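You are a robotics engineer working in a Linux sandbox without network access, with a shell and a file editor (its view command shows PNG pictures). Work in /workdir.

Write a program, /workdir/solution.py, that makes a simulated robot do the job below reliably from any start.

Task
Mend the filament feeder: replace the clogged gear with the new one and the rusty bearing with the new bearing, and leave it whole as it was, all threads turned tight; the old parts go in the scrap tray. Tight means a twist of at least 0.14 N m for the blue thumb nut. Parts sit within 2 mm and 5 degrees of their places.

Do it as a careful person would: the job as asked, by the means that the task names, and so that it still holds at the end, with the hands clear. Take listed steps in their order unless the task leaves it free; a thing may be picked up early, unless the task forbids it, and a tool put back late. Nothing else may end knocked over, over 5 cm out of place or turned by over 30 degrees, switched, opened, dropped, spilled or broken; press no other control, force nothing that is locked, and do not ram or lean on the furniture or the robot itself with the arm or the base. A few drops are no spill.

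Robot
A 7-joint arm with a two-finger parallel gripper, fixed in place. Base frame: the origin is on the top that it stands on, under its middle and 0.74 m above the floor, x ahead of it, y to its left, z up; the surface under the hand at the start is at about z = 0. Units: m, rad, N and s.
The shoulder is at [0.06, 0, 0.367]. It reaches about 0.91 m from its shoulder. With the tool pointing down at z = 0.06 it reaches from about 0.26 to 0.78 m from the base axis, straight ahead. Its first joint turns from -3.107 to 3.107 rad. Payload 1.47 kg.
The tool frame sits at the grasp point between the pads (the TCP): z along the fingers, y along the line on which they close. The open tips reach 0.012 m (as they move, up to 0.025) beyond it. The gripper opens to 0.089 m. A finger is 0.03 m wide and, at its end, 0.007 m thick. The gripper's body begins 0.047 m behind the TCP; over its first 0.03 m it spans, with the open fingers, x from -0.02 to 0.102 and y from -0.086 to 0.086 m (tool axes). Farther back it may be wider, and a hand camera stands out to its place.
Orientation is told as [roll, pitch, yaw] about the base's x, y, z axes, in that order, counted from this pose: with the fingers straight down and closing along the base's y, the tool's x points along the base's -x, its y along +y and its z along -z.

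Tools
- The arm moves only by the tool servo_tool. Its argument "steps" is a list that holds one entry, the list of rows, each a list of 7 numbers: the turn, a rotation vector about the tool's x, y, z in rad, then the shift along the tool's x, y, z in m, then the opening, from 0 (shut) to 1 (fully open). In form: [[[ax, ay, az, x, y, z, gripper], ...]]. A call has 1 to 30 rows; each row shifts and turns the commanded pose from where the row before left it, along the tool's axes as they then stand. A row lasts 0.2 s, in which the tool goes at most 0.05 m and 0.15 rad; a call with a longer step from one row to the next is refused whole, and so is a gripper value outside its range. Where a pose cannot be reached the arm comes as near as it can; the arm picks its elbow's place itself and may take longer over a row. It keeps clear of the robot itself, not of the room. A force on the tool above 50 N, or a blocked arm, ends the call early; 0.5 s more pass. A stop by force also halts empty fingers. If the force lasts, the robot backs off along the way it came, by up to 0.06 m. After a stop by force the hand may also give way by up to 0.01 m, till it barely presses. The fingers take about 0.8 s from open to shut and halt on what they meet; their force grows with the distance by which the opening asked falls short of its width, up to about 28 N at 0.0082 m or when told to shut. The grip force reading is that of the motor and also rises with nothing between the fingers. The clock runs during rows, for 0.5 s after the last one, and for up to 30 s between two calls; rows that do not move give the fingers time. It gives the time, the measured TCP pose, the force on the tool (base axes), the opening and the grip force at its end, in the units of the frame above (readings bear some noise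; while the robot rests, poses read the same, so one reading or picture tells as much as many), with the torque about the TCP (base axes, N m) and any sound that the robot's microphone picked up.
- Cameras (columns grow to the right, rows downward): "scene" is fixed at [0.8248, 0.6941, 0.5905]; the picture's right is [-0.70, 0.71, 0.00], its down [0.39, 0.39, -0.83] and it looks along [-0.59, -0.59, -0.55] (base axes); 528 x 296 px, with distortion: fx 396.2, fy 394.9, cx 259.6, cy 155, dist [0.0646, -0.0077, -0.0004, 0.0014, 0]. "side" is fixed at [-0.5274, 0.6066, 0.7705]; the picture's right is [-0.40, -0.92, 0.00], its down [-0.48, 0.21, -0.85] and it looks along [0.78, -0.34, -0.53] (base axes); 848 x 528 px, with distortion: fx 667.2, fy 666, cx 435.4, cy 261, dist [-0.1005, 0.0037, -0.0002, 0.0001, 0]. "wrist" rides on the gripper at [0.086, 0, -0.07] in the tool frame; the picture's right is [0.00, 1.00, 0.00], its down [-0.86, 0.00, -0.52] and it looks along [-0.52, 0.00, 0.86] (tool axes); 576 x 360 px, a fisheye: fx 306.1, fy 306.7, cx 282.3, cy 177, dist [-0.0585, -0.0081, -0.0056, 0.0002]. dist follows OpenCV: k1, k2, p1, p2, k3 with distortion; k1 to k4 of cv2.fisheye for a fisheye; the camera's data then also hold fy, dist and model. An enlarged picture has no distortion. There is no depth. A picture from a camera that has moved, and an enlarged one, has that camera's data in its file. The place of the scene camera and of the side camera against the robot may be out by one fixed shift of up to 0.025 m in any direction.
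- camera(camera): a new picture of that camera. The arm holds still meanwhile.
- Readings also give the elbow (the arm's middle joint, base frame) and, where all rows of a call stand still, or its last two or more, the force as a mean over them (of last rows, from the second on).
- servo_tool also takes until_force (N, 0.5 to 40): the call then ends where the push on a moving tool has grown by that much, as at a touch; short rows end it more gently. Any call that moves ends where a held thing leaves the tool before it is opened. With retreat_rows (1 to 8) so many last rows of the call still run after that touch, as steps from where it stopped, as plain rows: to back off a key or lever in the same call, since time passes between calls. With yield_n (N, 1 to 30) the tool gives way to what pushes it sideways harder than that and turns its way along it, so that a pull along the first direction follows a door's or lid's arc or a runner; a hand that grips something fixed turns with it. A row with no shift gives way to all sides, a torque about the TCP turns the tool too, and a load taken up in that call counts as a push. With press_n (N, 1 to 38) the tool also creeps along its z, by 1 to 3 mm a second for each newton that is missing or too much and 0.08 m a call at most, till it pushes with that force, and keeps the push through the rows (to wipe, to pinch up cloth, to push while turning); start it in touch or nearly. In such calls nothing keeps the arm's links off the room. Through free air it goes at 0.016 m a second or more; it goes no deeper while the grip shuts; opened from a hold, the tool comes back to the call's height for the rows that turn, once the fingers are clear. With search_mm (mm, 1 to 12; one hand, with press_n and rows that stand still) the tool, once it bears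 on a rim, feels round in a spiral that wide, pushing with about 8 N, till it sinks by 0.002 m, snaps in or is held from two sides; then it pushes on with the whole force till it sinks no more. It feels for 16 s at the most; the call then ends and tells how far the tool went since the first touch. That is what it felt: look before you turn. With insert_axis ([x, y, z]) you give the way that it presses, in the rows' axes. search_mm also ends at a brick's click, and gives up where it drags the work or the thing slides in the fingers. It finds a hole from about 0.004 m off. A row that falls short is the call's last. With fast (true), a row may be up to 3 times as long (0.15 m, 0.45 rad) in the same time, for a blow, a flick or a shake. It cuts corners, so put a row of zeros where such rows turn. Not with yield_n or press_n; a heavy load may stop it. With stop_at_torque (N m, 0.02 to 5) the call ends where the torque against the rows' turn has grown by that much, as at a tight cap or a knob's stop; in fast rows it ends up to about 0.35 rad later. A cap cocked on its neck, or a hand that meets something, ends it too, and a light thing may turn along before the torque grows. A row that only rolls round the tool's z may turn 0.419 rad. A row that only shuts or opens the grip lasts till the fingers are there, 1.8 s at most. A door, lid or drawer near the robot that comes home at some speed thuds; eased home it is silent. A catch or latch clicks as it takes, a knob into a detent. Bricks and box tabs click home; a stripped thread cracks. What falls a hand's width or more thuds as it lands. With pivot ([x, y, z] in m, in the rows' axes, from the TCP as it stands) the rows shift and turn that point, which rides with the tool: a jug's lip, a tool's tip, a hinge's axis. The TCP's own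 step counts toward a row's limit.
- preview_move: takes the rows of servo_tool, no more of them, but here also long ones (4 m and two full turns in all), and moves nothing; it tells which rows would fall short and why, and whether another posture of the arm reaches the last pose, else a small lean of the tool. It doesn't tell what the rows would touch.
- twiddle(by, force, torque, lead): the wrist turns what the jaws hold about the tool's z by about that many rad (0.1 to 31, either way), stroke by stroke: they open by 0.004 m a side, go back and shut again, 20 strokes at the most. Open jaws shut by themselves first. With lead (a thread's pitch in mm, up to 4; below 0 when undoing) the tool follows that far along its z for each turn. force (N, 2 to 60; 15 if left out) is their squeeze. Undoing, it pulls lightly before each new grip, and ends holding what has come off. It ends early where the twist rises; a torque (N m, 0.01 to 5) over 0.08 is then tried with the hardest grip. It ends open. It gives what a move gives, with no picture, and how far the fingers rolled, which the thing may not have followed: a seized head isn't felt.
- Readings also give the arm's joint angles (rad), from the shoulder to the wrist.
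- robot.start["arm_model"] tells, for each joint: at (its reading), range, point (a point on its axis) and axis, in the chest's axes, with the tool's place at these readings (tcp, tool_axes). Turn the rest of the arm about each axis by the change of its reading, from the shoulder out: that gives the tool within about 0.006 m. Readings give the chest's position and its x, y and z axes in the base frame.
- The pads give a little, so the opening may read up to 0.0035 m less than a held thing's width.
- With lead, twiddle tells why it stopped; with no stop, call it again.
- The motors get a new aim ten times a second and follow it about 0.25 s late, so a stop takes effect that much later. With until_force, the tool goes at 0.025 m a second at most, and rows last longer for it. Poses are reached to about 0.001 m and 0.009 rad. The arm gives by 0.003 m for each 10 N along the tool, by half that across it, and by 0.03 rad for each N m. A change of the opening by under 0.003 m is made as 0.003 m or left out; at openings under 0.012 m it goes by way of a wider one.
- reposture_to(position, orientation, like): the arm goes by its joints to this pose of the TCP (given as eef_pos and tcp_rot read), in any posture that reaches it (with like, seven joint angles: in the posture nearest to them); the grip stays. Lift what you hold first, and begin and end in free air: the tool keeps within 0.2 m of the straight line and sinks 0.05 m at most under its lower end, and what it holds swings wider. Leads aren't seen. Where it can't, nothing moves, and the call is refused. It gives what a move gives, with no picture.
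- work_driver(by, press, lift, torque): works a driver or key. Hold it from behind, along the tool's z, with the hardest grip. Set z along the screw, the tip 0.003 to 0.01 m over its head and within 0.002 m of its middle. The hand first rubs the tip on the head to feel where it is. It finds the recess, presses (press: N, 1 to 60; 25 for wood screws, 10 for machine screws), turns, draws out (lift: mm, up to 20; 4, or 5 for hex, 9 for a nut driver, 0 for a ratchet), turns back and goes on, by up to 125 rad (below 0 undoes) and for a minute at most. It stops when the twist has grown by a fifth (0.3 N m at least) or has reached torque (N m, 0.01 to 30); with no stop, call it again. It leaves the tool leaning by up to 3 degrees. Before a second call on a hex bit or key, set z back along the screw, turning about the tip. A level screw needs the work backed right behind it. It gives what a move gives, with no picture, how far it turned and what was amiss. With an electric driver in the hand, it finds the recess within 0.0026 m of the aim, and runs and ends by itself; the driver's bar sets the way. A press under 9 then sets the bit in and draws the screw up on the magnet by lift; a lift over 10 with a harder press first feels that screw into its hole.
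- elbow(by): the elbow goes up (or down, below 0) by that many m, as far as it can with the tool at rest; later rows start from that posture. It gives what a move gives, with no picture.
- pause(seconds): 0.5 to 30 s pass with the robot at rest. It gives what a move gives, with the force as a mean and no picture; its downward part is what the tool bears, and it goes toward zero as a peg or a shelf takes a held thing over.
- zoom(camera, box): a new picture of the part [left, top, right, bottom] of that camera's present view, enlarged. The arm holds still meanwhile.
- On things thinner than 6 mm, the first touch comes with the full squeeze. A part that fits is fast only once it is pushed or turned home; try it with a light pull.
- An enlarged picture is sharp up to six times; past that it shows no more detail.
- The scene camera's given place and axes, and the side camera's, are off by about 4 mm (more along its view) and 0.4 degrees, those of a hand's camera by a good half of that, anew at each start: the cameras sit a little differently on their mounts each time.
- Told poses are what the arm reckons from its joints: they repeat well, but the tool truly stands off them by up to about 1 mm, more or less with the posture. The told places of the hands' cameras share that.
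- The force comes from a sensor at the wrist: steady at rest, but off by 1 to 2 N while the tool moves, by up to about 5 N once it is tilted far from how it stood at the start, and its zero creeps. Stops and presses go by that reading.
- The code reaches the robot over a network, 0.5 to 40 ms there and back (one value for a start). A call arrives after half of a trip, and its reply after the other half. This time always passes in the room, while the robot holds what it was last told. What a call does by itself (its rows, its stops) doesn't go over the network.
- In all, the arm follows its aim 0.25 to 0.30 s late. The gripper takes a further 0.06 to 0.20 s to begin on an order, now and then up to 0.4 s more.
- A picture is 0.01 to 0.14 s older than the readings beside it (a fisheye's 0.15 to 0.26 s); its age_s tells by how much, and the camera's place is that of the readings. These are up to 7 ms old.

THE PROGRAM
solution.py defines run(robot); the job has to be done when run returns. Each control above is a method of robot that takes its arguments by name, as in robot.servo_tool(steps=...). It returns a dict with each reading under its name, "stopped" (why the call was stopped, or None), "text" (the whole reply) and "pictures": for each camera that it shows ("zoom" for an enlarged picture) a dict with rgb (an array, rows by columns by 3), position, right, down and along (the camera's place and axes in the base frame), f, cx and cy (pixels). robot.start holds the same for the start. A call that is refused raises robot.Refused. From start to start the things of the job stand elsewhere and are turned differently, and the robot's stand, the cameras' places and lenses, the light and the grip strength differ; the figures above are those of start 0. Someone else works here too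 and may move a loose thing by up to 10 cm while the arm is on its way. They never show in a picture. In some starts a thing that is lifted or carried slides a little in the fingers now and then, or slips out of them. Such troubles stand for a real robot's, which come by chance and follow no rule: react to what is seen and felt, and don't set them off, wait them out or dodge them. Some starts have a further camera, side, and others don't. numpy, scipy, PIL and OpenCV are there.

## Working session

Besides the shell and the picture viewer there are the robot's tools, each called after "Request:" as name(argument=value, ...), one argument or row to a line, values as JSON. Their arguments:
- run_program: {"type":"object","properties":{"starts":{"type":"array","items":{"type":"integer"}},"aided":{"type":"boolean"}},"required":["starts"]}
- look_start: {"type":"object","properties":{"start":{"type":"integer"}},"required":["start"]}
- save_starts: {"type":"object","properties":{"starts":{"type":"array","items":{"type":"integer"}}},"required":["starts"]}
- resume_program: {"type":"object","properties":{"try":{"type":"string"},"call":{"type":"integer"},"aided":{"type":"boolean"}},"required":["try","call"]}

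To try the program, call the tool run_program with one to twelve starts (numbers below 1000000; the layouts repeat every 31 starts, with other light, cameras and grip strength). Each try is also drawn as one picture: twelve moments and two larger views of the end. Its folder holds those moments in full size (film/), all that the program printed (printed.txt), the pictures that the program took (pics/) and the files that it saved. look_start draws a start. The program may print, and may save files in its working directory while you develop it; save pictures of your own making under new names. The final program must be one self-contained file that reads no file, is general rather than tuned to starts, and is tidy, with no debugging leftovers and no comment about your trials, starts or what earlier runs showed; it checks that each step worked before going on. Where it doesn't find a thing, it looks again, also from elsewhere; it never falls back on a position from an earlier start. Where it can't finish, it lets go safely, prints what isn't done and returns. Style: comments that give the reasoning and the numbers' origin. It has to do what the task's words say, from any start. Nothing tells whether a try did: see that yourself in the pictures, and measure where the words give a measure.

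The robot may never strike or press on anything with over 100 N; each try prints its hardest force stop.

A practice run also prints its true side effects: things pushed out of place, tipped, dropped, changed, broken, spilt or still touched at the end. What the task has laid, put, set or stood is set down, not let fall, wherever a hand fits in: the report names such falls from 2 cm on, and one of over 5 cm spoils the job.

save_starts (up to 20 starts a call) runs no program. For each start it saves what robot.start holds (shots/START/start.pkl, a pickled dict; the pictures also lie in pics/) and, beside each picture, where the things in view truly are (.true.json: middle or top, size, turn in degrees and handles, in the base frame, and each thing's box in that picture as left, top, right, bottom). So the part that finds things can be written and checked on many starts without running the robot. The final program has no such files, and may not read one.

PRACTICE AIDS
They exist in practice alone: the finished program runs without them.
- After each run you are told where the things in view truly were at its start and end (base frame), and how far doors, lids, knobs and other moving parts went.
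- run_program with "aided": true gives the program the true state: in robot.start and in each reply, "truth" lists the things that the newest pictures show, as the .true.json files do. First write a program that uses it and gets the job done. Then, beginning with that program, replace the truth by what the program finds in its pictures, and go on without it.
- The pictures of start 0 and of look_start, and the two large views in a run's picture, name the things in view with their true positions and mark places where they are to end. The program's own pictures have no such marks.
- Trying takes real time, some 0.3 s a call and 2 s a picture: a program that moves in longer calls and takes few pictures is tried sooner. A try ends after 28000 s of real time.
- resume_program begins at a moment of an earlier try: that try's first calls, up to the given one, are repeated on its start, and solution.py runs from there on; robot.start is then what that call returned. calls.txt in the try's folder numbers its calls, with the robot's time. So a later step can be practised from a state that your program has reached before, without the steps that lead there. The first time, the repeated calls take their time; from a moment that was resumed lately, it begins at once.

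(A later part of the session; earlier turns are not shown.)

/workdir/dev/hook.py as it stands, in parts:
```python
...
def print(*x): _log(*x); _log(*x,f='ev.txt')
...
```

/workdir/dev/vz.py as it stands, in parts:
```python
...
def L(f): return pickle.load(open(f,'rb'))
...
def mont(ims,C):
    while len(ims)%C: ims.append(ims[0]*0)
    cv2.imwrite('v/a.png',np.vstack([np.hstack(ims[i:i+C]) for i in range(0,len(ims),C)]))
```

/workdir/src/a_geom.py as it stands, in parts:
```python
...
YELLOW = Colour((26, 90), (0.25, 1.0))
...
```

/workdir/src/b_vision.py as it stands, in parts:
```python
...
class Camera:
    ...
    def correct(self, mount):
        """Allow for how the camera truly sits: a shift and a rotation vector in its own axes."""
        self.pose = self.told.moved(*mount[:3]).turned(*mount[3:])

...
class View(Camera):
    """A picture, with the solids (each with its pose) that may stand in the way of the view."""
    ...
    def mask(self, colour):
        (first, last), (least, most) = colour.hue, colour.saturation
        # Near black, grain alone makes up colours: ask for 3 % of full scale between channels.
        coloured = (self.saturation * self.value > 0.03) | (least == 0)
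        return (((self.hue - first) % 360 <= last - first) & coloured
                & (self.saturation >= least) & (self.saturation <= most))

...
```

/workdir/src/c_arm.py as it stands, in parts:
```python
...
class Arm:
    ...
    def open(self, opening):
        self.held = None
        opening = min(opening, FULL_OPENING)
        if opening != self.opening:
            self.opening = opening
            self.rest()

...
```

```bash
cd /workdir && cat src/f_job.py dev/hook.py dev/build.sh dev/sub.py dev/vz.py
```

```text
# ---------------------------------------------------------------------------------------------
# The job
# ---------------------------------------------------------------------------------------------

ATTEMPTS = 8                # for one step; standing a fallen part up uses up to three of them
THREAD_LEAD = 1 * MM / (2 * np.pi)
THREAD_LENGTH = 6 * MM      # a nut slides down its stud till it is that far from its seat
STROKE = 4.0                # one turning stroke, half of it to either side of the wrist's middle
TIGHT = 0.22                # N m: the 0.14 asked for, plus the sensor's noise and the thread's settling
HOME_PUSH = 36              # N: push fits go home with 35 N at the most


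class Job:
    def __init__(self, robot):
        self.arm = Arm(robot)
        self.eyes = Eyes(robot, self.arm)
        self.refused = robot.Refused
        self.scene = None
        self.knob, self.cover, self.old_gear = (Thing(kind, 0, True) for kind in (KNOB, COVER, OLD_GEAR))
        self.nuts = [Thing(NUT, x, True) for x in (-STUD_X, STUD_X)]
        self.old_bearing = Thing(OLD_BEARING, PIN_X, True)
        self.new_gear, self.new_bearing = Thing(NEW_GEAR), Thing(NEW_BEARING, PIN_X)
        self.tray = Thing(TRAY)
        self.failed_grips = []

    def steps(self):
        """The bearing leaves no room for the fingers at the gear: it goes out first and in last."""
        yield "find the feeder", self.find_feeder
        for thing in (self.new_gear, self.new_bearing, self.tray):
            yield f"find the {thing.kind.name}", partial(self.eyes.find, thing)
        for part in (self.knob, *self.nuts, self.cover):
            yield f"take off the {part.kind.name}", partial(self.lay_aside, part)
        yield "find the rusty bearing", self.find_bearing_side
        for part in (self.old_bearing, self.old_gear):
            yield f"put the {part.kind.name} in the scrap tray", partial(self.scrap, part)
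        for part in (self.new_gear, self.new_bearing, self.cover, *self.nuts, self.knob):
            yield f"fit the {part.kind.name}", partial(self.mount, part)
        for part in (self.old_bearing, self.old_gear):
            yield f"see that the {part.kind.name} is still in the tray", partial(self.scrap, part)

    def attempt(self, step):
        self.failed_grips = []
        for _ in range(ATTEMPTS):
            try:
                self.withdraw()
                return step()
            except (Retry, self.refused) as trouble:
                print(f"Again: {trouble}.")
        raise GiveUp(f"it failed {ATTEMPTS} times")

    def withdraw(self):
        """Get the hand up and clear, letting go of whatever it was not meant to carry."""
        if not self.arm.held and self.arm.opening == 0:
            self.arm.open(self.arm.reading["opening"] + 8 * MM)
        self.arm.rise()

    def let_go(self):
        """Leave the bench safe: what is held goes down on the table, and the hand goes up."""
        with contextlib.suppress(GiveUp):
            self.attempt(lambda: self.arm.held and self.put_on_table())

    # Finding -----------------------------------------------------------------------------------

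    def find_feeder(self):
        things = [self.knob, *self.nuts, self.cover, self.old_gear, self.old_bearing,
                  self.new_gear, self.new_bearing, self.tray]
        self.scene = self.eyes.scene = Scene(self.eyes.measure_feeder(), things)

    def find_bearing_side(self):
        """Closed, the feeder looks the same from both ends. Open, the rust shows which is which."""
        feeder = self.scene.feeder
        outer_ring = rim([19.5 * MM] * 2, 9.75 * MM, FOOT_HEIGHT[OLD_BEARING] + OLD_BEARING.height)
        for viewpoint in self.eyes.viewpoints(feeder.at([0, 0, PIN_TOP]), self.old_bearing):
            self.eyes.go(viewpoint)
            view = self.eyes.zoom(feeder.at([0, 0, PIN_TOP]), 45 * MM)
            ahead, behind = (view.sample(view.mask(RUST), feeder.moved(x=x).at(outer_ring)).mean()
                             for x in (PIN_X, -PIN_X))
            if abs(ahead - behind) > 0.35:
                self.scene.feeder = feeder if ahead > behind else feeder.turned(z=np.pi)
                self.old_bearing.pose = self.scene.seat(self.old_bearing)
                return
        raise Retry("the rusty bearing does not show")

    # Taking ------------------------------------------------------------------------------------

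    def over_seat(self, part):
        """The hand over a part's post: closing across the feeder, where the other posts leave
        room; for a nut, with the wrist in the middle of its range."""
        seat = self.scene.seat(part)
        middle = from_polar(*bearing_of(seat.p), TRAVEL_HEIGHT)
        return middle if part.kind is NUT else middle.turned(z=wrap(middle.yaw - seat.yaw, np.pi))

    def take(self, part):
        """Get the part into the fingers from wherever it is, and see how it sits in them."""
        if self.arm.held is not part and not part.fitted:
            self.eyes.find(part)
            offset = part.pose.p - self.scene.seat(part).p
            part.fitted = length(offset[:2]) < 3 * MM and part.pose.tilt < 0.2
        if self.arm.held is not part:
            (self.take_off if part.fitted else self.pick_up)(part)
        self.arm.travel(self.over_seat(part))
        self.eyes.check_grip()

    def take_off(self, part):
        arm, kind = self.arm, part.kind
        # Over the cover, turning fingers need more room; the tight bearing needs all of the pads.
        tips = FOOT_HEIGHT[kind] + {NUT: 3 * MM, OLD_BEARING: -0.5 * MM}.get(kind, TIP_GAP)
        hand = self.over_seat(part).at_height(tips + tip_reach(kind.width))
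        arm.open(kind.width + 12 * MM)
        arm.travel(hand)
        part.fitted = False     # till the fingers have found it; otherwise the eyes must
        arm.lower(hand)
        if not arm.shut_on(kind.width):
            raise Retry(f"the {kind.name} is not on its post")
        part.fitted = True
        middle = self.scene.seat(part).p[2]
        if kind is NUT:
            depth = self.unscrew() - middle - THREAD_LENGTH
        else:
            depth = arm.measured.p[2] - middle
        arm.hold(part, 0, depth)
        if kind in (OLD_BEARING, NEW_BEARING):
            arm.wiggle(-8 * MM)
        if kind in (OLD_BEARING, NEW_BEARING, KNOB):
            arm.wiggle(-9 * MM)
        # Slowly while it is on the post, so that it cannot cock and jam.
        arm.move(arm.pose.at_height(max(arm.pose.p[2], POST_TOP + depth + kind.height / 2) + 2 * MM),
                 3 * MM)

    def pick_up(self, part):
        arm, kind = self.arm, part.kind
        options = [(cost + 0.6 * sum(length(rotvec(pose.R.T @ failed.R)) < 0.3
                                     and length(pose.p - failed.p) < 4 * MM
                                     for failed in self.failed_grips), pose, opening)
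                   for cost, pose, opening in grips(kind, part.pose)]
        hand, opening = self.scene.choose(options, part, part.pose.p)
        self.failed_grips.append(hand)      # till it has worked
        arm.travel(hand.moved(z=-RUN_UP))
        arm.open(opening)
        arm.lower(hand.moved(z=-RUN_UP))
        if not self.eyes.still_there(part):
            raise Retry(f"the {kind.name} is no longer where it was")
        arm.lower(hand, 2 * MM)
        if not arm.shut_on(kind.width):
            raise Retry(f"the fingers missed the {kind.name}")
        self.failed_grips.pop()
        grip = arm.measured.inverse() @ part.pose
        arm.hold(part, grip.p[0], grip.p[2], np.arctan2(grip.R[0, 2], -grip.R[2, 2]))

    # Putting down ------------------------------------------------------------------------------

    def set_down(self, hand, opening):
        """Lower the held thing till it bears, near the height expected, and let it go."""
        arm, thing = self.arm, self.arm.held
        slack = 12 * MM     # an unseen slide makes it touch early, by less than its height
        arm.lower(hand.at_height(hand.p[2] + slack))
        if not arm.move(Pose(arm.pose.p - (slack + 6 * MM) * UP, hand.R), 1 * MM, until_force=2.5):
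            raise Retry(f"nothing bears the {thing.kind.name}")
        thing.pose, thing.fitted = arm.measured @ arm.grip, False
        arm.move(Pose(arm.pose.p + 0.3 * MM * UP, hand.R))     # so that the pads do not drag it
        arm.open(opening)
        arm.rise()

    def put_on_table(self):
        """Stand the held thing on bare table near the feeder, with room for the fingers round it."""
        arm, scene, thing = self.arm, self.scene, self.arm.held
        pitch, _ = way_down(thing.kind, arm.lean)
        pitch *= abs(pitch) > 0.06      # less is the measurement's noise
        radius = bearing_of(scene.cells)[1]
        spare = scene.depth(scene.bare) - thing.kind.length / 2
        cost = (2 * length(scene.cells - scene.feeder.p) + 30 * np.maximum(0, 40 * MM - spare))
        usable = np.flatnonzero((spare > 15 * MM) & (0.29 + 0.2 * max(pitch, 0) < radius) & (radius < 0.62))
        spots = [(cost[i], scene.cells[i]) for i in usable[np.argsort(cost[usable])][:900:15]]
        hand, opening = scene.choose(set_downs(thing.kind, arm.grip, pitch, spots, 0.0),
                                     thing, scene.feeder.p)
        spot = hand.at(arm.grip.p)

        # Look again from where the held thing does not hide the spot.
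        azimuth, distance = bearing_of(spot)
        self.eyes.go(from_polar(azimuth, max(distance - 0.05, 0.27), TRAVEL_HEIGHT))
        scene.update([self.eyes.view()])
        if scene.depth(scene.bare)[scene.cell(spot)] < thing.kind.length / 2 + 8 * MM:
            raise Retry("the spot on the table is no longer free")
        if self.eyes.check_grip():
            raise Retry(f"the {thing.kind.name} slid in the fingers")
        arm.travel(hand)
        self.set_down(hand, opening)

    def lay_aside(self, part):
        self.take(part)
        self.put_on_table()

    def shows_in_tray(self, part):
        """Whether the part lies where it was put, with the tray's red floor round it."""
        place = part.pose.p
        floor = rim([34 * MM] * 2, 17 * MM, TRAY_FLOOR) + place * [1, 1, 0]
        core = rim([8 * MM] * 2, 4 * MM, 0) + place
        for viewpoint in self.eyes.viewpoints(place, part)[:2]:
            self.eyes.go(viewpoint)
            view = self.eyes.zoom(place, 35 * MM)
            red = view.mask(RED)
            if view.sample(red, floor).mean() > 0.6 and view.sample(red, core).mean() < 0.6:
                return True
        return False

    def scrap(self, part):
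        """See to it that an old part lies in the tray."""
        arm, tray = self.arm, self.tray
        loose = not part.fitted and arm.held is not part
        if loose and self.shows_in_tray(part):
            return
        self.eyes.find(tray)
        if loose:
            self.eyes.find(part)
            if (abs(tray.pose.local(part.pose.p)) < TRAY.size / 2).all():
                return
        self.take(part)
        # Clear of the walls, and of the middle, so that there is room for the next part as well.
        spots = [(5 * abs(y) + 5 * abs(abs(x) - 20 * MM), tray.pose.at([x, y, 0]))
                 for x in np.linspace(-45, 45, 13) * MM for y in np.linspace(-30, 30, 9) * MM]
        hand, opening = self.scene.choose(set_downs(part.kind, arm.grip, 0.0, spots, TRAY_FLOOR),
                                          part, tray.pose.p)
        arm.travel(hand)
        floor = rim([26 * MM] * 2, 13 * MM, TRAY_FLOOR) + hand.at(arm.grip.p) * [1, 1, 0]
        if self.eyes.share(RED, floor) < 0.75:
            raise Retry("the tray is no longer where it was")
        self.set_down(hand, opening)
        if not self.shows_in_tray(part):
            raise Retry(f"the {part.kind.name} does not show in the tray")

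    # Fitting -----------------------------------------------------------------------------------

    def mount(self, part):
        arm, kind = self.arm, part.kind
        self.take(part)
        if not fit_to_mount(kind, arm.grip.p[0], arm.grip.p[2], arm.lean):
            self.put_on_table()
            raise Retry(f"the {kind.name} needs a straighter grip")
        part.fitted, part.pose = True, self.scene.seat(part)
        arm.sounds.clear()
        self.slide_on(part)
        if kind is NUT:
            self.screw_down()
        if kind is NEW_BEARING:
            arm.wiggle(0, press_n=12)       # the pads slip from about 16 N on
        arm.open(kind.width + 10 * MM)
        if kind in (NUT, NEW_BEARING, KNOB):
            self.press_home(part)
        arm.rise()

    def slide_on(self, part):
        """Bring the held part down its post as far as it slides, feeling for the bore if need be."""
        arm, kind = self.arm, part.kind
        # The thread, the press fit and the knob's catch begin that far above the seat.
        rest = FOOT_HEIGHT[kind] + {NUT: THREAD_LENGTH, NEW_BEARING: 10 * MM, KNOB: 1 * MM}.get(kind, 0)
        top = PIN_TOP if kind is NEW_BEARING else POST_TOP
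        x, _, foot = arm.grip.at([0, 0, -kind.height / 2])

        def short():
            return arm.measured.p[2] - foot - rest > 1.6 * MM

        arm.lower(self.over_seat(part).moved(x=-x).at_height(top + foot + 3 * MM), 3 * MM)
        arm.feel(top - rest + 7 * MM, 6)
        if short():
            arm.follow([arm.pose] * 3, press_n=6, search_mm=5)
        if short():
            raise Retry(f"the {kind.name} does not go on its post")

    def press_home(self, part):
        """Feel the part's top with the fingertips, push it home if it is a push fit, and check
        its height. The pads alone cannot push that hard."""
        arm, kind = self.arm, part.kind
        opening = 14 * MM       # astride the post, and wide enough to miss the gear
        home = FOOT_HEIGHT[kind] + kind.height + tip_reach(opening)
        hand = self.over_seat(part)
        if kind is NEW_BEARING:
            hand = Pose(hand.p + 2 * MM * self.scene.feeder.R[:, 0], hand.R)
        start = 12 * MM if kind is NEW_BEARING else 8 * MM
        arm.move(arm.pose.at_height(home + start + 6 * MM), 8 * MM)
        arm.open(opening)
        arm.lower(hand.at_height(home + start))
        touched = arm.feel(start + 4 * MM, 3)
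        if touched and kind is not NUT:
            arm.follow([arm.pose] * 10, press_n=HOME_PUSH)
        if not touched or abs(arm.measured.p[2] - home) > 1.5 * MM:
            raise Retry(f"the {kind.name} is not down on its seat")
        if kind is KNOB and not any(arm.sounds):
            raise Retry("the knob has not snapped on")

    # Threads -----------------------------------------------------------------------------------

    def regrip_nut(self, hand, roll):
        """Let the nut go, and grip it again with the hand rolled from that pose by that angle."""
        arm = self.arm
        arm.open(NUT.width + 8 * MM)
        now = wrap(hand.yaw - arm.pose.yaw)
        arm.move(hand.turned(z=now))
        arm.roll(roll - now)
        if not arm.shut_on(NUT.width):
            raise Retry("the thumb nut is not on its stud")

    def unscrew(self):
        """Undo the gripped nut till a light pull lifts it. Gives the hand's height at that moment."""
        arm, hand = self.arm, self.arm.pose
        lead = STROKE * THREAD_LEAD
        for risen in np.arange(0, 2 * THREAD_LENGTH, lead):
            self.regrip_nut(hand.moved(z=-min(risen, THREAD_LENGTH)), STROKE / 2)
            arm.roll(-STROKE, -lead)
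            height = arm.measured.p[2]
            if risen + lead > THREAD_LENGTH and not arm.feel(-4 * MM, 4):
                return height
        raise Retry("the thumb nut does not come off")

    def screw_down(self):
        """Run the nut down its thread, stroke by stroke, till it is tight."""
        arm = self.arm
        seated = from_polar(*bearing_of(self.scene.seat(arm.held).p),
                            FOOT_HEIGHT[NUT] + 3 * MM + tip_reach(NUT.width))
        arm.roll(STROKE / 2, STROKE / 2 * THREAD_LEAD)      # the thread takes it before it is let go
        arm.open(NUT.width + 8 * MM)
        left = THREAD_LENGTH - STROKE / 2 * THREAD_LEAD
        for _ in range(20):     # twice the strokes that the thread is long
            hand = seated.moved(z=-max(left, 0))
            self.regrip_nut(hand, -STROKE / 2)
            # Half speed near the seat, where the stop by torque has to act in time.
            stopped = arm.roll(STROKE, STROKE * THREAD_LEAD, 0.41 if left > 1.3 * MM else 0.2,
                               stop_at_torque=0.12)
            left -= (wrap(hand.yaw - arm.pose.yaw) + STROKE / 2) * THREAD_LEAD
            if stopped and self.tighten(seated.moved(z=-max(left, 0))):
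                return
        raise Retry("the thumb nut does not get tight")

    def tighten(self, hand):
        """Turn the nut on by small steps and read the twist at rest. Tells whether it is tight.

        On its seat the twist grows by about 0.05 N m a step. If it does not, the nut is not there
        yet; if it stays just short of the aim, the pads are slipping on a nut that is tight.
        """
        arm = self.arm
        self.regrip_nut(hand, -0.5)
        arm.open(NUT.width + 8 * MM)
        zero = arm.twist()
        arm.shut_on(NUT.width)
        best = 0.0
        for step in range(20):
            arm.roll(0.04)
            twist = arm.reading["moment"][2] - zero
            if twist > 0.75 * TIGHT:
                best = max(best, arm.twist() - zero)
            if best >= TIGHT or (step >= 4 and twist < 0.05):
                break
        return best > 0.75 * TIGHT


def run(robot):
    job = Job(robot)
    steps = list(job.steps())
    for index, (_, step) in enumerate(steps):
        try:
            job.attempt(step)
        except GiveUp as reason:
            job.let_go()
            print(f"Stopped, as {reason}. Not done: {'; '.join(name for name, _ in steps[index:])}.")
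            return
    print("The feeder is mended and the old parts are in the scrap tray.")


# ======================= dev hook =======================
import pickle as _pk, time as _tm, traceback as _tb
np.set_printoptions(suppress=True,linewidth=200)
_S={'n':0,'t':0,'T':{},'pic':0}
def _log(*x,f='log.txt'):
    with open(f,'a') as h: h.write(f"[{_S['n']} {_S['t']:.0f}s] "+' '.join(map(str,x))+'\n')
def print(*x): _log(*x); _log(*x,f='ev.txt')
_NAME={'hand knob':'red hand knob','thumb nut':'blue thumb nut','cover':'feeder cover'}
def _truth(kind,p):
    c=_S['T'].get(_NAME.get(kind.name,kind.name))
    return c and min(c,key=lambda t:length(np.array(t['centre'])-p))
class _Proxy:
    def __init__(s,r): s.r=r; s.start=r.start; s.Refused=r.Refused; s.upd(r.start)
    def upd(s,r):
        new={}
        for t in r.get('truth') or []:
            if 'centre' in t: new.setdefault(t['name'],[]).append(t)
        _S['T'].update(new)
    def __getattr__(s,name):
        def call(**kw):
            r=getattr(s.r,name)(**kw); _S['n']+=1; _S['t']=r.get('time_s',_S['t']); s.upd(r)
            who='<'.join(f.name for f in _tb.extract_stack()[-2:-6:-1] if f.name not in('follow','attempt','run','_w','view'))
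            if name in('camera','zoom'):
                p=dict(list(r['pictures'].values())[0]); j=_S.get('job')
                p['rgb']=cv2.imencode('.png',p['rgb'][...,::-1])[1]; p['truth']=r.get('truth'); p['who']=who
                if j: p.update(mount=j.eyes.mount,tcp=(j.arm.measured.p,j.arm.measured.R),opening=j.arm.reading['opening'],feeder=j.scene and (j.scene.feeder.p,j.scene.feeder.R),held=j.arm.held and j.arm.held.kind.name,grip=j.arm.grip and (j.arm.grip.p,j.arm.grip.R))
                _pk.dump(p,open(f"p{_S['n']:04d}.pkl",'wb')); _log(name,who)
            else:
                o={k:v for k,v in kw.items() if k not in('steps','like','position','orientation','seconds')}
                _log(who,len(kw.get('steps',[[]])[0]),o or '',*(f"{k}={r[v]}".replace(', ',',') for k,v in(('p','eef_pos'),('r','tcp_rot'),('F','wrist_force'),('o','opening'))),f"Mz={r['moment'][2]}",r.get('heard') or '',(r['stopped'] or '')[10:70])
            return r
        return call
def _wrapm(cls,name,after):
    f=getattr(cls,name)
    def _w(s,*a,**k):
        t=_tm.process_time(); r=f(s,*a,**k); after(s,r,_tm.process_time()-t,*a); return r
    setattr(cls,name,_w)
def _wrapf(name,after):
    f=globals()[name]
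    def _w(*a,**k):
        r=f(*a,**k); after(r,*a); return r
    globals()[name]=_w
def _err(kind,P):
    t=_truth(kind,P.p)
    return f"tilt {np.degrees(P.tilt):.0f}"+(f"/{t['tilt']} err {((P.p-t['centre'])*1000).round(1)}" if t else '')
_wrapm(Eyes,'measure',lambda s,r,dt,th,pl: print('measure',th.kind.name,pl.round(3),'NONE' if r is None else _err(th.kind,r)))
_wrapm(Eyes,'check_grip',lambda s,r,dt: print('grip',s.arm.held.kind.name,(s.arm.grip.p[::2]*1000).round(1),'SLID'*bool(r),_err(s.arm.held.kind,s.arm.measured@s.arm.grip)))
_wrapm(Eyes,'sightings',lambda s,r,dt,th,v: _log('sightings',th.kind.name,np.round(r,3).tolist(),f'{dt:.1f}s'))
_wrapm(Scene,'choose',lambda s,r,dt,o,th,n: print('choose',th.kind.name,to_polar(r[0])[1:].round(3),round(r[1],3),f'{dt:.1f}s'))
_wrapm(Arm,'twist',lambda s,r,dt: _log('twist',round(r,3)))
_wrapm(Job,'tighten',lambda s,r,dt,h: print('tighten',r))
_wrapm(Job,'press_home',lambda s,r,dt,p: print('home',p.kind.name,s.arm.measured.p[2]))
_wrapf('calibrate',lambda r,*a: print('calib',(r[1]*1000).round(1),round(r[2]*1000,2),_err(COVER,r[0].moved(z=.072)),round(np.degrees(r[0].yaw),2)))
_wrapf('find_feeder',lambda r,*a: _log('feeder score',round(r[0],2)))
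_wrapf('locate',lambda r,k,o: _log('locate',k.name,len(o),r[0].p.round(4),f'misfit {r[1]*1000:.2f} cut',[round(x.cut.mean(),1).item() for x in o],_err(k,r[0])))
_wrapf('fit',lambda r,k,o,s,f: f[1]==0 and _log('inhand',k.name,f'misfit {r[1]*1000:.2f} cut {o[0].cut.mean():.1f}',(s.local(r[0].p)*1000).round(1)))
_wrapm(Job,'__init__',lambda s,*a: _S.update(job=s))
_run=run
def run(robot):
    try: globals().get('_main',_run)(_Proxy(robot))
    except Exception: print('CRASH',_tb.format_exc()[-900:])
#!/bin/bash
# build.sh            -> final solution.py ; build.sh dev [extra.py] -> with logging hook
cd /workdir; cat src/[a-f]_*.py > solution.py
if [ "$1" = dev ]; then cat dev/hook.py >> solution.py; [ -n "$2" ] && cat dev/$2.py >> solution.py; fi
python -c "import ast;ast.parse(open('solution.py').read())" && wc -l solution.py
import re
def sub(f,old,new):
    f='/workdir/src/'+f if '/' not in f else f
    s=open(f).read(); assert s.count(old)==1,(f,s.count(old),old[:60]); open(f,'w').write(s.replace(old,new))
def redef(f,name,new):
    """replace a def (top level or method) by new text"""
    f='/workdir/src/'+f; s=open(f).read()
    m=list(re.finditer(r'^( *)def '+name+r'\(',s,re.M)); assert len(m)==1,(name,len(m)); m=m[0]; ind=len(m.group(1))
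    e=re.search(r'\n+(?= {0,%d}[^\s])|\n*\Z'%ind,s[m.end():])
    a,b=s[:m.start()],s[m.end()+e.start():]
    open(f,'w').write(a+new.strip('\n')+b if new else a+b.lstrip('\n'))
import sys,time,glob,pickle;sys.path.insert(0,'dev')
exec(open('src/a_geom.py').read()+open('src/b_vision.py').read())
np.set_printoptions(suppress=True,linewidth=200)
def L(f): return pickle.load(open(f,'rb'))
def crop(p,v,X,rad,colour,kind=None,pose=None,S=200):
    u=v.project(X)[0];h=int(rad*v.focal[0]/v.pose.local(np.array(X))[2]);k=S/(2*h)
    M=np.array([[k,0,S/2-k*u[0]],[0,k,S/2-k*u[1]]])
    im=cv2.warpAffine(p['rgb'][...,::-1].copy(),M,(S,S),flags=cv2.INTER_CUBIC);im=(255*(im/255)**.75).astype(np.uint8)
    m=cv2.warpAffine(v.mask(colour).astype(np.uint8),M,(S,S),flags=0)
    cv2.drawContours(im,cv2.findContours(m,cv2.RETR_LIST,1)[0],-1,(0,255,0),1)
    if pose is not None:
        q=v.project(kind.coloured_points(pose,v.pose.p))@M[:,:2].T+M[:,2]
        for x in q[::2]: cv2.circle(im,tuple(x.round().astype(int)),0,(255,255,255),2)
    return im
def mont(ims,C):
    while len(ims)%C: ims.append(ims[0]*0)
    cv2.imwrite('v/a.png',np.vstack([np.hstack(ims[i:i+C]) for i in range(0,len(ims),C)]))
```

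```bash
cd /workdir && ls runs/021_start0 | head -80; cut -c1-220 runs/021_start0/log.txt | head -70
```

```text
calls.txt
ev.txt
film
film.png
log.txt
p0001.pkl
p0002.pkl
p0006.pkl
p0008.pkl
p0010.pkl
p0012.pkl
p0014.pkl
p0016.pkl
p0018.pkl
p0020.pkl
p0022.pkl
p0023.pkl
p0024.pkl
p0025.pkl
p0026.pkl
p0027.pkl
p0028.pkl
p0030.pkl
p0031.pkl
p0033.pkl
p0034.pkl
p0036.pkl
p0037.pkl
p0039.pkl
p0040.pkl
p0042.pkl
p0043.pkl
p0044.pkl
p0045.pkl
p0046.pkl
p0047.pkl
p0048.pkl
p0050.pkl
p0051.pkl
p0053.pkl
p0054.pkl
p0056.pkl
p0057.pkl
p0059.pkl
p0060.pkl
p0062.pkl
p0063.pkl
p0064.pkl
p0065.pkl
p0066.pkl
p0067.pkl
p0068.pkl
p0070.pkl
p0071.pkl
p0073.pkl
p0074.pkl
p0076.pkl
p0077.pkl
p0079.pkl
p0080.pkl
p0082.pkl
p0083.pkl
p0085.pkl
p0086.pkl
p0088.pkl
p0089.pkl
p0091.pkl
p0092.pkl
p0095.pkl
p0096.pkl
p0097.pkl
p0098.pkl
p0099.pkl
p0100.pkl
p0101.pkl
p0103.pkl
p0104.pkl
p0106.pkl
p0107.pkl
p0109.pkl
[1 0s] camera feeder_from_afar<measure_feeder<find_feeder
[1 0s] feeder score 0.3
[2 0s] zoom feeder_from_afar<measure_feeder<find_feeder
[2 0s] feeder score 0.49
[3 1s] move<unfold<measure_feeder 1  p=[0.3765,0.1082,0.3757] r=[0.0,0.002,0.0] F=[0.0,0.1,0.0] o=0.0889 Mz=0.0  
[4 5s] unfold<measure_feeder<find_feeder 0  p=[0.4244,0.2087,0.3795] r=[0.003,0.002,-2.621] F=[0.0,0.0,0.1] o=0.0889 Mz=0.01  
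[5 6s] rest<unfold<measure_feeder 1  p=[0.4243,0.2087,0.3797] r=[0.003,0.002,-2.62] F=[-0.1,0.0,0.1] o=0.0889 Mz=0.01  
[6 6s] zoom zoom<measure_feeder<find_feeder
[6 6s] feeder score 0.7
[7 8s] travel<go<measure_feeder 10  p=[0.3812,0.1769,0.2104] r=[-0.003,-0.004,-1.538] F=[-0.1,0.0,0.1] o=0.0889 Mz=0.01  
[8 8s] zoom zoom<measure_feeder<find_feeder
[9 11s] travel<go<measure_feeder 10  p=[0.3921,0.1998,0.1458] r=[-0.002,0.002,-0.442] F=[0.0,0.1,0.2] o=0.0889 Mz=0.01  
[10 11s] zoom zoom<measure_feeder<find_feeder
[11 14s] travel<go<measure_feeder 10  p=[0.356,0.176,0.1457] r=[0.0,0.0,-1.536] F=[0.2,0.1,0.1] o=0.0889 Mz=0.01  
[12 14s] zoom zoom<measure_feeder<find_feeder
[13 16s] travel<go<measure_feeder 10  p=[0.3978,0.1461,0.1453] r=[-0.002,-0.002,-2.639] F=[-0.1,0.2,0.2] o=0.0889 Mz=0.01  
[14 16s] zoom zoom<measure_feeder<find_feeder
[15 18s] travel<go<measure_feeder 5  p=[0.3641,0.2073,0.1455] r=[-0.002,-0.002,-2.639] F=[0.2,-0.1,0.0] o=0.0889 Mz=0.0  
[16 18s] zoom zoom<measure_feeder<find_feeder
[17 21s] travel<go<measure_feeder 10  p=[0.3663,0.1563,0.1454] r=[-0.004,-0.002,2.55] F=[-0.1,0.0,-0.1] o=0.0889 Mz=0.0  
[18 21s] zoom zoom<measure_feeder<find_feeder
[19 23s] travel<go<measure_feeder 10  p=[0.4058,0.1729,0.1454] r=[0.002,-0.002,1.445] F=[-0.1,0.1,0.0] o=0.0889 Mz=0.01  
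[20 23s] zoom zoom<measure_feeder<find_feeder
[20 23s] calib [ 0.7  2.4  0.6  1.6 -5.6  3.5] 0.09 tilt 0/0 err [-0.3  0.4 -0. ] -0.02
[21 28s] travel<go<overviews 18  p=[0.6035,0.2979,0.3505] r=[-0.003,0.251,-2.641] F=[0.2,0.2,0.0] o=0.0889 Mz=0.0  
[22 28s] camera overviews<places_to_try<find
[23 28s] zoom tiles<places_to_try<find
[24 28s] zoom tiles<places_to_try<find
[25 28s] zoom tiles<places_to_try<find
[26 28s] zoom tiles<places_to_try<find
[27 28s] zoom tiles<places_to_try<find
[28 28s] zoom tiles<places_to_try<find
[28 28s] locate new gear 1 [ 0.3972  0.263  -0.004 ] misfit 0.09 cut [0.0] tilt 5/0 err [ -7.8  -0.  -12. ]
[28 28s] sightings new gear [[0.397, 0.263, -0.004]] 0.1s
[29 31s] travel<go<measure 12  p=[0.3969,0.2621,0.1451] r=[0.002,-0.005,-1.88] F=[0.2,0.0,0.0] o=0.0889 Mz=0.0  
[30 31s] camera measure<find
[31 31s] zoom zoom<measure
[32 34s] travel<go<measure 11  p=[0.3973,0.2624,0.1451] r=[0.002,-0.002,-3.077] F=[0.1,0.1,-0.1] o=0.0889 Mz=0.0  
[33 34s] camera measure<find
[34 34s] zoom zoom<measure
[34 34s] locate new gear 2 [0.4042 0.264  0.0075] misfit 2.55 cut [0.0, 0.0] tilt 0/0 err [-0.8  1.  -0.5]
[35 37s] travel<go<measure 12  p=[0.3973,0.2624,0.145] r=[0.0,-0.002,1.904] F=[0.1,0.0,-0.2] o=0.0889 Mz=0.0  
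[36 37s] camera measure<find
[37 37s] zoom zoom<measure
[37 37s] locate new gear 2 [0.4045 0.2635 0.0075] misfit 2.29 cut [0.0, 0.0] tilt 0/0 err [-0.5  0.5 -0.5]
[37 37s] locate new gear 2 [0.4044 0.2636 0.0075] misfit 1.25 cut [0.0, 0.0] tilt 0/0 err [-0.6  0.6 -0.5]
[38 44s] travel<go<measure 30  p=[0.3971,0.2624,0.1453] r=[0.004,-0.002,-0.579] F=[0.1,0.1,-0.2] o=0.0889 Mz=0.01  
[39 44s] camera measure<find
[40 44s] zoom zoom<measure
[40 44s] locate new gear 2 [0.4042 0.2638 0.0075] misfit 3.58 cut [0.0, 0.0] tilt 0/0 err [-0.8  0.8 -0.5]
[40 44s] locate new gear 2 [0.403  0.2639 0.0075] misfit 2.50 cut [0.0, 0.0] tilt 0/0 err [-2.   0.9 -0.5]
[40 44s] locate new gear 2 [0.4044 0.2634 0.0075] misfit 2.25 cut [0.0, 0.0] tilt 0/0 err [-0.6  0.4 -0.5]
[40 44s] measure new gear [ 0.397  0.263 -0.004] NONE
[41 48s] travel<go<overviews 17  p=[0.4111,0.1924,0.351] r=[0.005,-0.001,-2.636] F=[-0.1,0.1,-0.3] o=0.0889 Mz=0.0  
[42 48s] camera overviews<places_to_try<find
[43 48s] zoom tiles<places_to_try<find
[44 48s] zoom tiles<places_to_try<find
[45 48s] zoom tiles<places_to_try<find
[46 48s] zoom tiles<places_to_try<find
[47 48s] zoom tiles<places_to_try<find
[48 48s] zoom tiles<places_to_try<find
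[48 48s] locate new gear 1 [0.4056 0.2636 0.0162] misfit 0.10 cut [0.0] tilt 7/0 err [0.6 0.6 8.2]
[48 48s] locate new gear 1 [ 0.3913 -0.2039  0.0075] misfit 5.64 cut [0.0] tilt 0/0 err [ -13.7 -466.9   -0.5]
[48 48s] sightings new gear [[0.406, 0.264, 0.016]] 0.2s
[49 51s] travel<go<measure 10  p=[0.4057,0.2639,0.1458] r=[0.0,0.0,-1.889] F=[0.0,-0.1,-0.1] o=0.0889 Mz=0.0  
[50 51s] camera measure<find
[51 51s] zoom zoom<measure
[52 54s] travel<go<measure 11  p=[0.4061,0.2635,0.146] r=[-0.002,0.0,-3.086] F=[0.0,0.1,0.0] o=0.0889 Mz=0.0  
[53 54s] camera measure<find
[54 54s] zoom zoom<measure
```

```bash
cd /workdir && cat >> dev/vz.py <<'EOF'

def H(f):
    p=L(f); p['rgb']=cv2.imdecode(p['rgb'],1)[...,::-1].copy(); return p
def V(p):
    v=View(p)
    if 'mount' in p: v.correct(p['mount'])
    return v
def ov(p,colour=None,S=380):
    im=p['rgb'][...,::-1].copy(); im=(255*(im/255)**.8).astype(np.uint8)
    if colour is not None:
        cv2.drawContours(im,cv2.findContours(V(p).mask(colour).astype(np.uint8),cv2.RETR_LIST,1)[0],-1,(0,255,0),1)
    return cv2.resize(im,(S,S*im.shape[0]//im.shape[1]),interpolation=cv2.INTER_AREA)
EOF
python - <<'EOF'
exec(open('dev/vz.py').read())
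mont([ov(H(f'runs/021_start0/p{n:04d}.pkl'),YELLOW) for n in (31,34,37,40)],4)
EOF
grep -n "" runs/021_start0/log.txt | sed -n '95,135p' | cut -c1-200 | grep -v "zoom\|camera\|locate"; sed -n '85,95p' runs/021_start0/calls.txt | cut -c1-400
```

```text
96:[68 67s] sightings new gear [[0.404, 0.264, 0.016], [0.407, 0.266, 0.034], [0.485, -0.167, 0.059]] 0.7s
97:[69 71s] travel<go<measure 10  p=[0.4039,0.2638,0.1462] r=[0.0,0.0,-1.886] F=[0.0,0.2,-0.1] o=0.0889 Mz=0.01  
100:[72 74s] travel<go<measure 11  p=[0.4041,0.2638,0.146] r=[-0.002,-0.002,-3.083] F=[-0.1,0.3,-0.3] o=0.0889 Mz=0.0  
104:[75 77s] travel<go<measure 12  p=[0.4039,0.264,0.1458] r=[-0.002,-0.003,1.895] F=[0.0,0.4,-0.4] o=0.0889 Mz=0.01  
109:[78 84s] travel<go<measure 30  p=[0.4037,0.2635,0.1458] r=[0.0,-0.002,-0.583] F=[-0.1,0.2,-0.2] o=0.0889 Mz=0.01  
115:[80 84s] measure new gear [0.404 0.264 0.016] NONE
116:[81 87s] travel<go<measure 12  p=[0.4068,0.2658,0.1465] r=[0.0,0.0,-1.882] F=[-0.2,0.3,-0.2] o=0.0889 Mz=0.01  
119:[84 90s] travel<go<measure 11  p=[0.4069,0.2656,0.1458] r=[-0.002,-0.002,-3.084] F=[-0.2,0.2,-0.2] o=0.0889 Mz=0.01  
123:[87 93s] travel<go<measure 12  p=[0.4064,0.2658,0.1456] r=[-0.002,-0.003,1.901] F=[0.0,0.2,-0.1] o=0.0889 Mz=0.01  
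128:[90 100s] travel<go<measure 30  p=[0.4071,0.2657,0.146] r=[0.001,-0.002,-0.578] F=[0.0,0.3,-0.2] o=0.0889 Mz=0.01  
134:[92 100s] measure new gear [0.407 0.266 0.034] NONE
135:[93 105s] travel<go<measure 19  p=[0.4956,-0.1532,0.1625] r=[0.026,0.012,-2.854] F=[-0.5,4.0,4.5] o=0.0889 Mz=0.0   row 19: the force on the tool passed its limit at 206 N (th
85 89.9 s camera
86 90.0 s zoom
87 93.0 s servo_tool
88 93.0 s camera
89 93.1 s zoom
90 99.9 s servo_tool
91 99.9 s camera
92 99.9 s zoom
93 104.8 s servo_tool
94 109.6 s servo_tool
95 109.6 s camera
```

View /workdir/v/a.png

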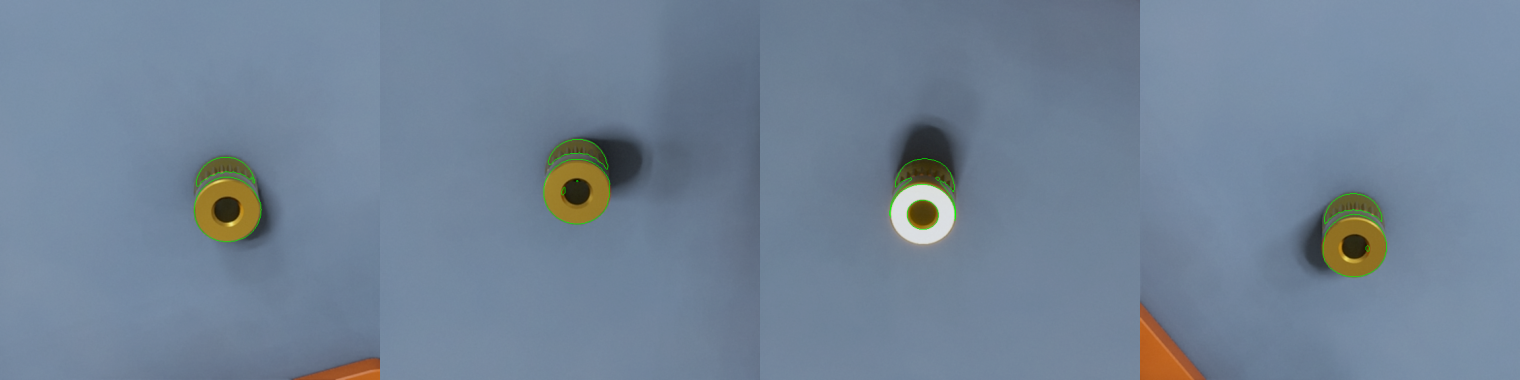

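View /workdir/runs/021_start0/film.png

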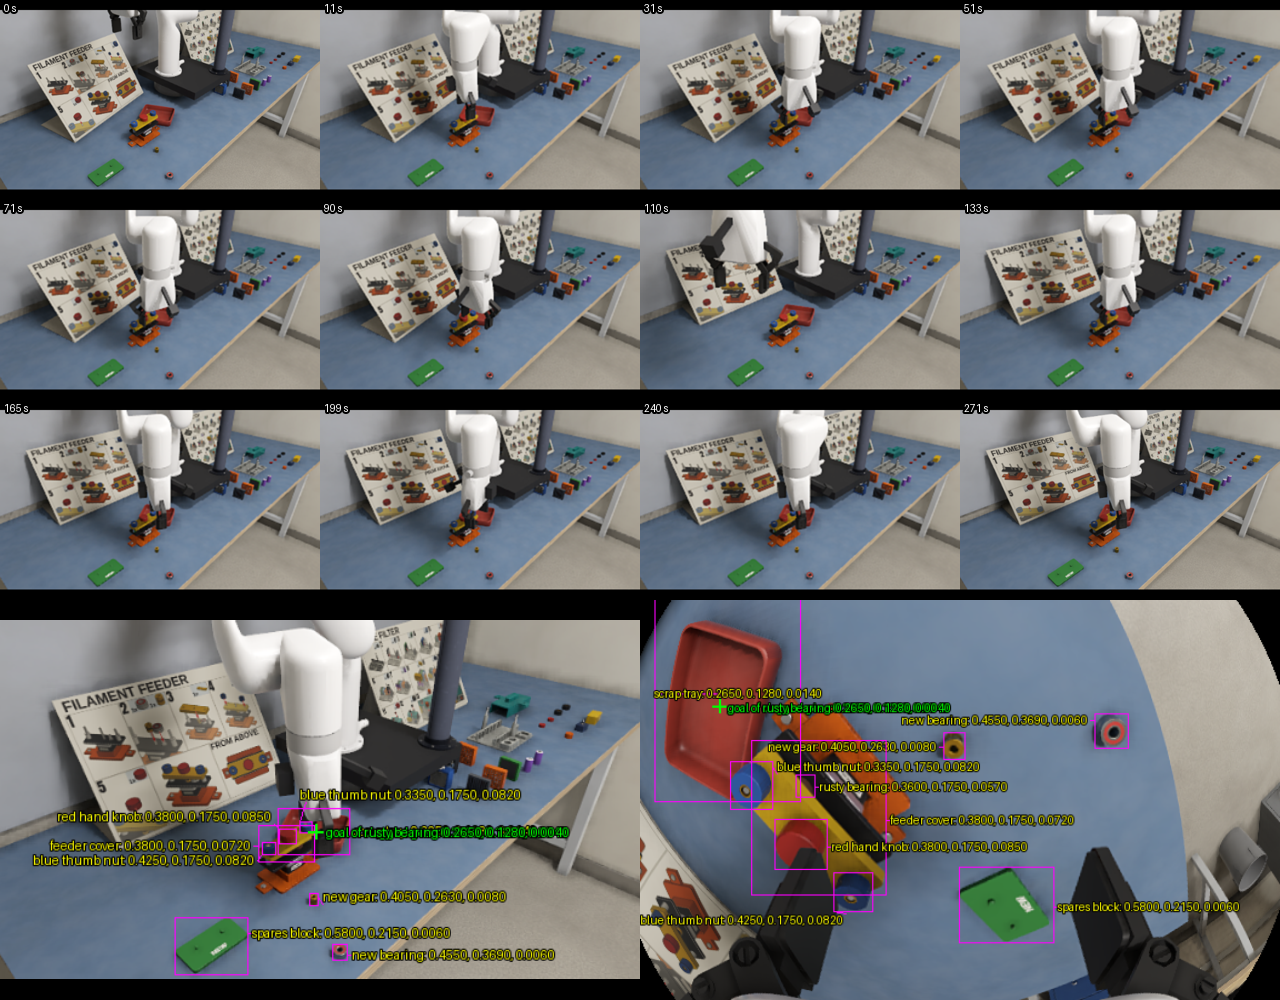

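```bash
cd /workdir && cat dev/tr.py; python - <<'EOF'
import json,glob,numpy as np
for s in range(31):
    T={}
    for f in glob.glob(f'shots/{s}/pics/*.true.json')+glob.glob(f'shots/{s}/*.true.json'):
        d=json.load(open(f)); d=d if isinstance(d,list) else d.get('things',d)
        for t in d: T.setdefault(t['name'],t)
    if s==0:
        for k,t in T.items(): print(k,{a:b for a,b in t.items() if a not in('name','box')})
    c=T['feeder cover']; p=np.array(c['centre'][:2])
    print(s,p,{k:v for k,v in c.items() if k in('turn','yaw')},{k.split()[-1]:(np.array(t['centre'][:2])-p).round(2).tolist() for k,t in T.items() if 'centre' in t and k in('new gear','new bearing','scrap tray','spares block') or 'leaf' in k and 'centre' in t})
EOF
```

```text
import json,pickle,glob,numpy as np
def things(s):
    th={}
    for f in glob.glob(f'/workdir/shots/{s}/pics/*.true.json'):
        for t in json.load(open(f))['things']:
            th.setdefault(t['name'],{})[tuple(t.get('centre',t.get('top')))]=t
    return {k:list(v.values()) for k,v in th.items()}
def start(s): return pickle.load(open(f'/workdir/shots/{s}/start.pkl','rb'))
if __name__=='__main__':
  names=set()
  for s in range(40):
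    th=things(s);names|=set(th)
    c=th['feeder cover'][0];a=np.radians(c['yaw']);R=np.array([[np.cos(a),np.sin(a)],[-np.sin(a),np.cos(a)]])
    loc=lambda p:(R@(np.array(p[:2])-c['centre'][:2])*1000).round().astype(int).tolist()
    rr=lambda p:int(1000*np.hypot(p[0]-0.06,p[1]))
    o=f"{s} F{c['centre'][:2]} {int(c['yaw'])} r{rr(c['centre'])} sh{loc([0.06,0])}"
    for n,k in [('new gear','G'),('new bearing','B'),('scrap tray','T'),('leaflet','L')]:
        if n in th:
            t=th[n][0];o+=f" {k}{loc(t['centre'])}"+(f"r{rr(t['centre'])}" if k!='L' else '')+(f"tilt{t['tilt']}" if t['tilt'] else '')+(f"@{int((t['yaw']-c['yaw']+180)%360-180)}" if k in 'TL' else '')
    print(o.replace(', ',','), '' if 'side' in start(s)['pictures'] else 'NOSIDE')
  print(names)
new gear {'centre': [0.405, 0.263, 0.008], 'size': [0.014, 0.014, 0.015], 'yaw': 177.0, 'tilt': 0, 'foot_top_z': [0.0, 0.015]}
new bearing {'centre': [0.455, 0.369, 0.006], 'size': [0.022, 0.022, 0.011], 'yaw': -163.0, 'tilt': 0, 'foot_top_z': [0.0, 0.011]}
feeder cover {'centre': [0.38, 0.175, 0.072], 'size': [0.11, 0.036, 0.009], 'yaw': 180.0, 'tilt': 0, 'foot_top_z': [0.067, 0.076]}
blue thumb nut {'centre': [0.425, 0.175, 0.082], 'size': [0.022, 0.022, 0.013], 'yaw': 180.0, 'tilt': 0, 'foot_top_z': [0.076, 0.089]}
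red hand knob {'centre': [0.38, 0.175, 0.085], 'size': [0.028, 0.028, 0.014], 'yaw': 180.0, 'tilt': 0, 'foot_top_z': [0.078, 0.092]}
feeder scrap {'top': [0.265, 0.128, 0.004], 'size': [0.124, 0.094], 'yaw': -60.0}
leaflet {'centre': [0.393, -0.111, 0.133], 'size': [0.42, 0.193, 0.265], 'yaw': -168.0, 'tilt': 0, 'foot_top_z': [0.0, 0.265]}
scrap tray {'centre': [0.265, 0.128, 0.014], 'size': [0.13, 0.1, 0.028], 'yaw': -60.0, 'tilt': 0, 'foot_top_z': [0.0, 0.028]}
spares block {'centre': [0.58, 0.215, 0.006], 'size': [0.1, 0.056, 0.012], 'yaw': 180.0, 'tilt': 0, 'foot_top_z': [0.0, 0.012]}
0 [0.38  0.175] {'yaw': 180.0} {'gear': [0.03, 0.09], 'bearing': [0.08, 0.19], 'leaflet': [0.01, -0.29], 'tray': [-0.12, -0.05], 'block': [0.2, 0.04]}
1 [ 0.392 -0.145] {'yaw': 135.0} {'gear': [-0.09, -0.07], 'bearing': [0.07, 0.04]}
2 [ 0.27  -0.125] {'yaw': 0.0} {'gear': [-0.05, -0.12], 'bearing': [0.11, -0.04]}
3 [ 0.32  -0.175] {'yaw': 0.0} {'gear': [-0.11, -0.01], 'bearing': [-0.04, -0.07], 'leaflet': [0.11, 0.28], 'tray': [0.23, 0.03]}
4 [0.43  0.175] {'yaw': 180.0} {'gear': [0.1, 0.01], 'bearing': [0.29, 0.02], 'block': [0.2, 0.04], 'tray': [-0.23, -0.03]}
5 [0.43  0.275] {'yaw': 180.0} {'gear': [0.24, 0.19], 'bearing': [0.11, 0.1], 'leaflet': [-0.04, -0.32]}
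6 [0.35  0.103] {'yaw': 45.0} {'gear': [-0.12, -0.29], 'bearing': [0.07, -0.07], 'tray': [0.11, 0.08], 'leaflet': [-0.09, 0.26], 'block': [-0.11, -0.17]}
7 [ 0.18  -0.286] {'yaw': 135.0} {'gear': [0.1, -0.14], 'bearing': [0.04, 0.1], 'block': [0.17, -0.11], 'tray': [-0.11, 0.08], 'leaflet': [-0.21, -0.17]}
8 [ 0.27  -0.125] {'yaw': 0.0} {'gear': [0.1, -0.06], 'bearing': [0.01, -0.13], 'tray': [0.23, 0.03], 'leaflet': [0.1, 0.29]}
9 [0.38  0.275] {'yaw': 180.0} {'gear': [0.03, 0.06], 'bearing': [0.25, -0.1], 'tray': [-0.23, -0.03]}
10 [0.43  0.275] {'yaw': 180.0} {'gear': [0.12, 0.12], 'bearing': [0.04, 0.13], 'tray': [-0.23, -0.03], 'block': [0.2, 0.04], 'leaflet': [-0.05, -0.27]}
11 [0.35  0.103] {'yaw': 45.0} {'gear': [-0.05, 0.1], 'bearing': [0.06, 0.04], 'tray': [0.14, 0.18], 'block': [-0.11, -0.17], 'leaflet': [-0.12, 0.31]}
12 [ 0.392 -0.216] {'yaw': 135.0} {'gear': [-0.08, 0.16], 'bearing': [-0.05, 0.06], 'leaflet': [-0.16, -0.19], 'block': [0.17, -0.11], 'tray': [-0.18, 0.14]}
13 [0.43  0.275] {'yaw': -180.0} {'gear': [0.1, 0.04], 'bearing': [0.02, 0.16], 'leaflet': [0.05, -0.27], 'tray': [-0.23, -0.03], 'block': [0.2, 0.04]}
14 [ 0.225 -0.43 ] {'yaw': 90.0} {'gear': [-0.02, -0.15], 'bearing': [0.16, 0.08], 'tray': [-0.03, 0.23], 'leaflet': [-0.26, -0.06]}
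15 [ 0.225 -0.43 ] {'yaw': 90.0} {'gear': [0.07, 0.0], 'bearing': [0.13, 0.03], 'leaflet': [-0.22, -0.07], 'tray': [-0.03, 0.23]}
16 [0.175 0.32 ] {'yaw': 90.0} {'gear': [0.14, -0.15], 'bearing': [0.12, -0.21], 'block': [0.04, -0.2], 'tray': [-0.03, 0.23]}
17 [0.286 0.18 ] {'yaw': -135.0} {'gear': [-0.01, 0.1], 'bearing': [0.11, 0.0], 'leaflet': [0.2, -0.2], 'tray': [0.06, -0.07]}
18 [ 0.392 -0.216] {'yaw': 135.0} {'gear': [-0.03, 0.09], 'bearing': [0.09, 0.04], 'leaflet': [-0.19, -0.17], 'tray': [-0.18, 0.14], 'block': [0.17, -0.11]}
19 [ 0.32  -0.175] {'yaw': 0.0} {'gear': [-0.26, -0.09], 'bearing': [-0.07, -0.12], 'block': [-0.2, -0.04]}
20 [ 0.225 -0.43 ] {'yaw': 90.0} {'gear': [0.19, -0.03], 'bearing': [0.18, -0.27], 'tray': [-0.03, 0.23], 'leaflet': [-0.27, -0.04]}
21 [ 0.392 -0.216] {'yaw': 135.0} {'gear': [-0.01, -0.11], 'bearing': [0.08, -0.11], 'tray': [-0.18, 0.14], 'block': [0.17, -0.11], 'leaflet': [-0.16, -0.16]}
22 [ 0.18  -0.286] {'yaw': 135.0} {'gear': [0.2, -0.05], 'bearing': [0.33, -0.07]}
23 [0.38  0.175] {'yaw': 180.0} {'gear': [0.3, -0.07], 'bearing': [-0.19, 0.06], 'leaflet': [0.04, -0.25], 'block': [0.2, 0.04], 'tray': [-0.1, 0.09]}
24 [ 0.225 -0.43 ] {'yaw': 90.0} {'gear': [-0.09, -0.0], 'bearing': [-0.01, 0.07], 'tray': [-0.03, 0.23], 'leaflet': [-0.28, -0.08]}
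25 [ 0.18  -0.286] {'yaw': 135.0} {'gear': [-0.08, -0.06], 'bearing': [0.11, -0.05], 'leaflet': [-0.24, -0.17], 'block': [0.17, -0.11], 'tray': [-0.11, 0.08]}
26 [ 0.225 -0.43 ] {'yaw': 90.0} {'gear': [0.12, 0.07], 'bearing': [-0.09, 0.06], 'tray': [-0.03, 0.23], 'leaflet': [-0.28, -0.05], 'block': [0.04, -0.2]}
27 [0.216 0.393] {'yaw': -135.0} {'gear': [-0.14, 0.12], 'bearing': [-0.04, 0.17], 'leaflet': [0.15, -0.19], 'block': [0.11, 0.17], 'tray': [-0.08, -0.11]}
28 [ 0.225 -0.43 ] {'yaw': 90.0} {'gear': [-0.04, 0.07], 'bearing': [0.0, -0.29], 'tray': [-0.03, 0.23]}
29 [0.43  0.225] {'yaw': 180.0} {'gear': [0.12, 0.0], 'bearing': [0.22, -0.03], 'leaflet': [0.09, -0.2]}
30 [0.43  0.175] {'yaw': 180.0} {'gear': [-0.05, 0.07], 'bearing': [0.02, -0.04], 'leaflet': [-0.06, -0.32], 'tray': [-0.09, -0.09]}
```

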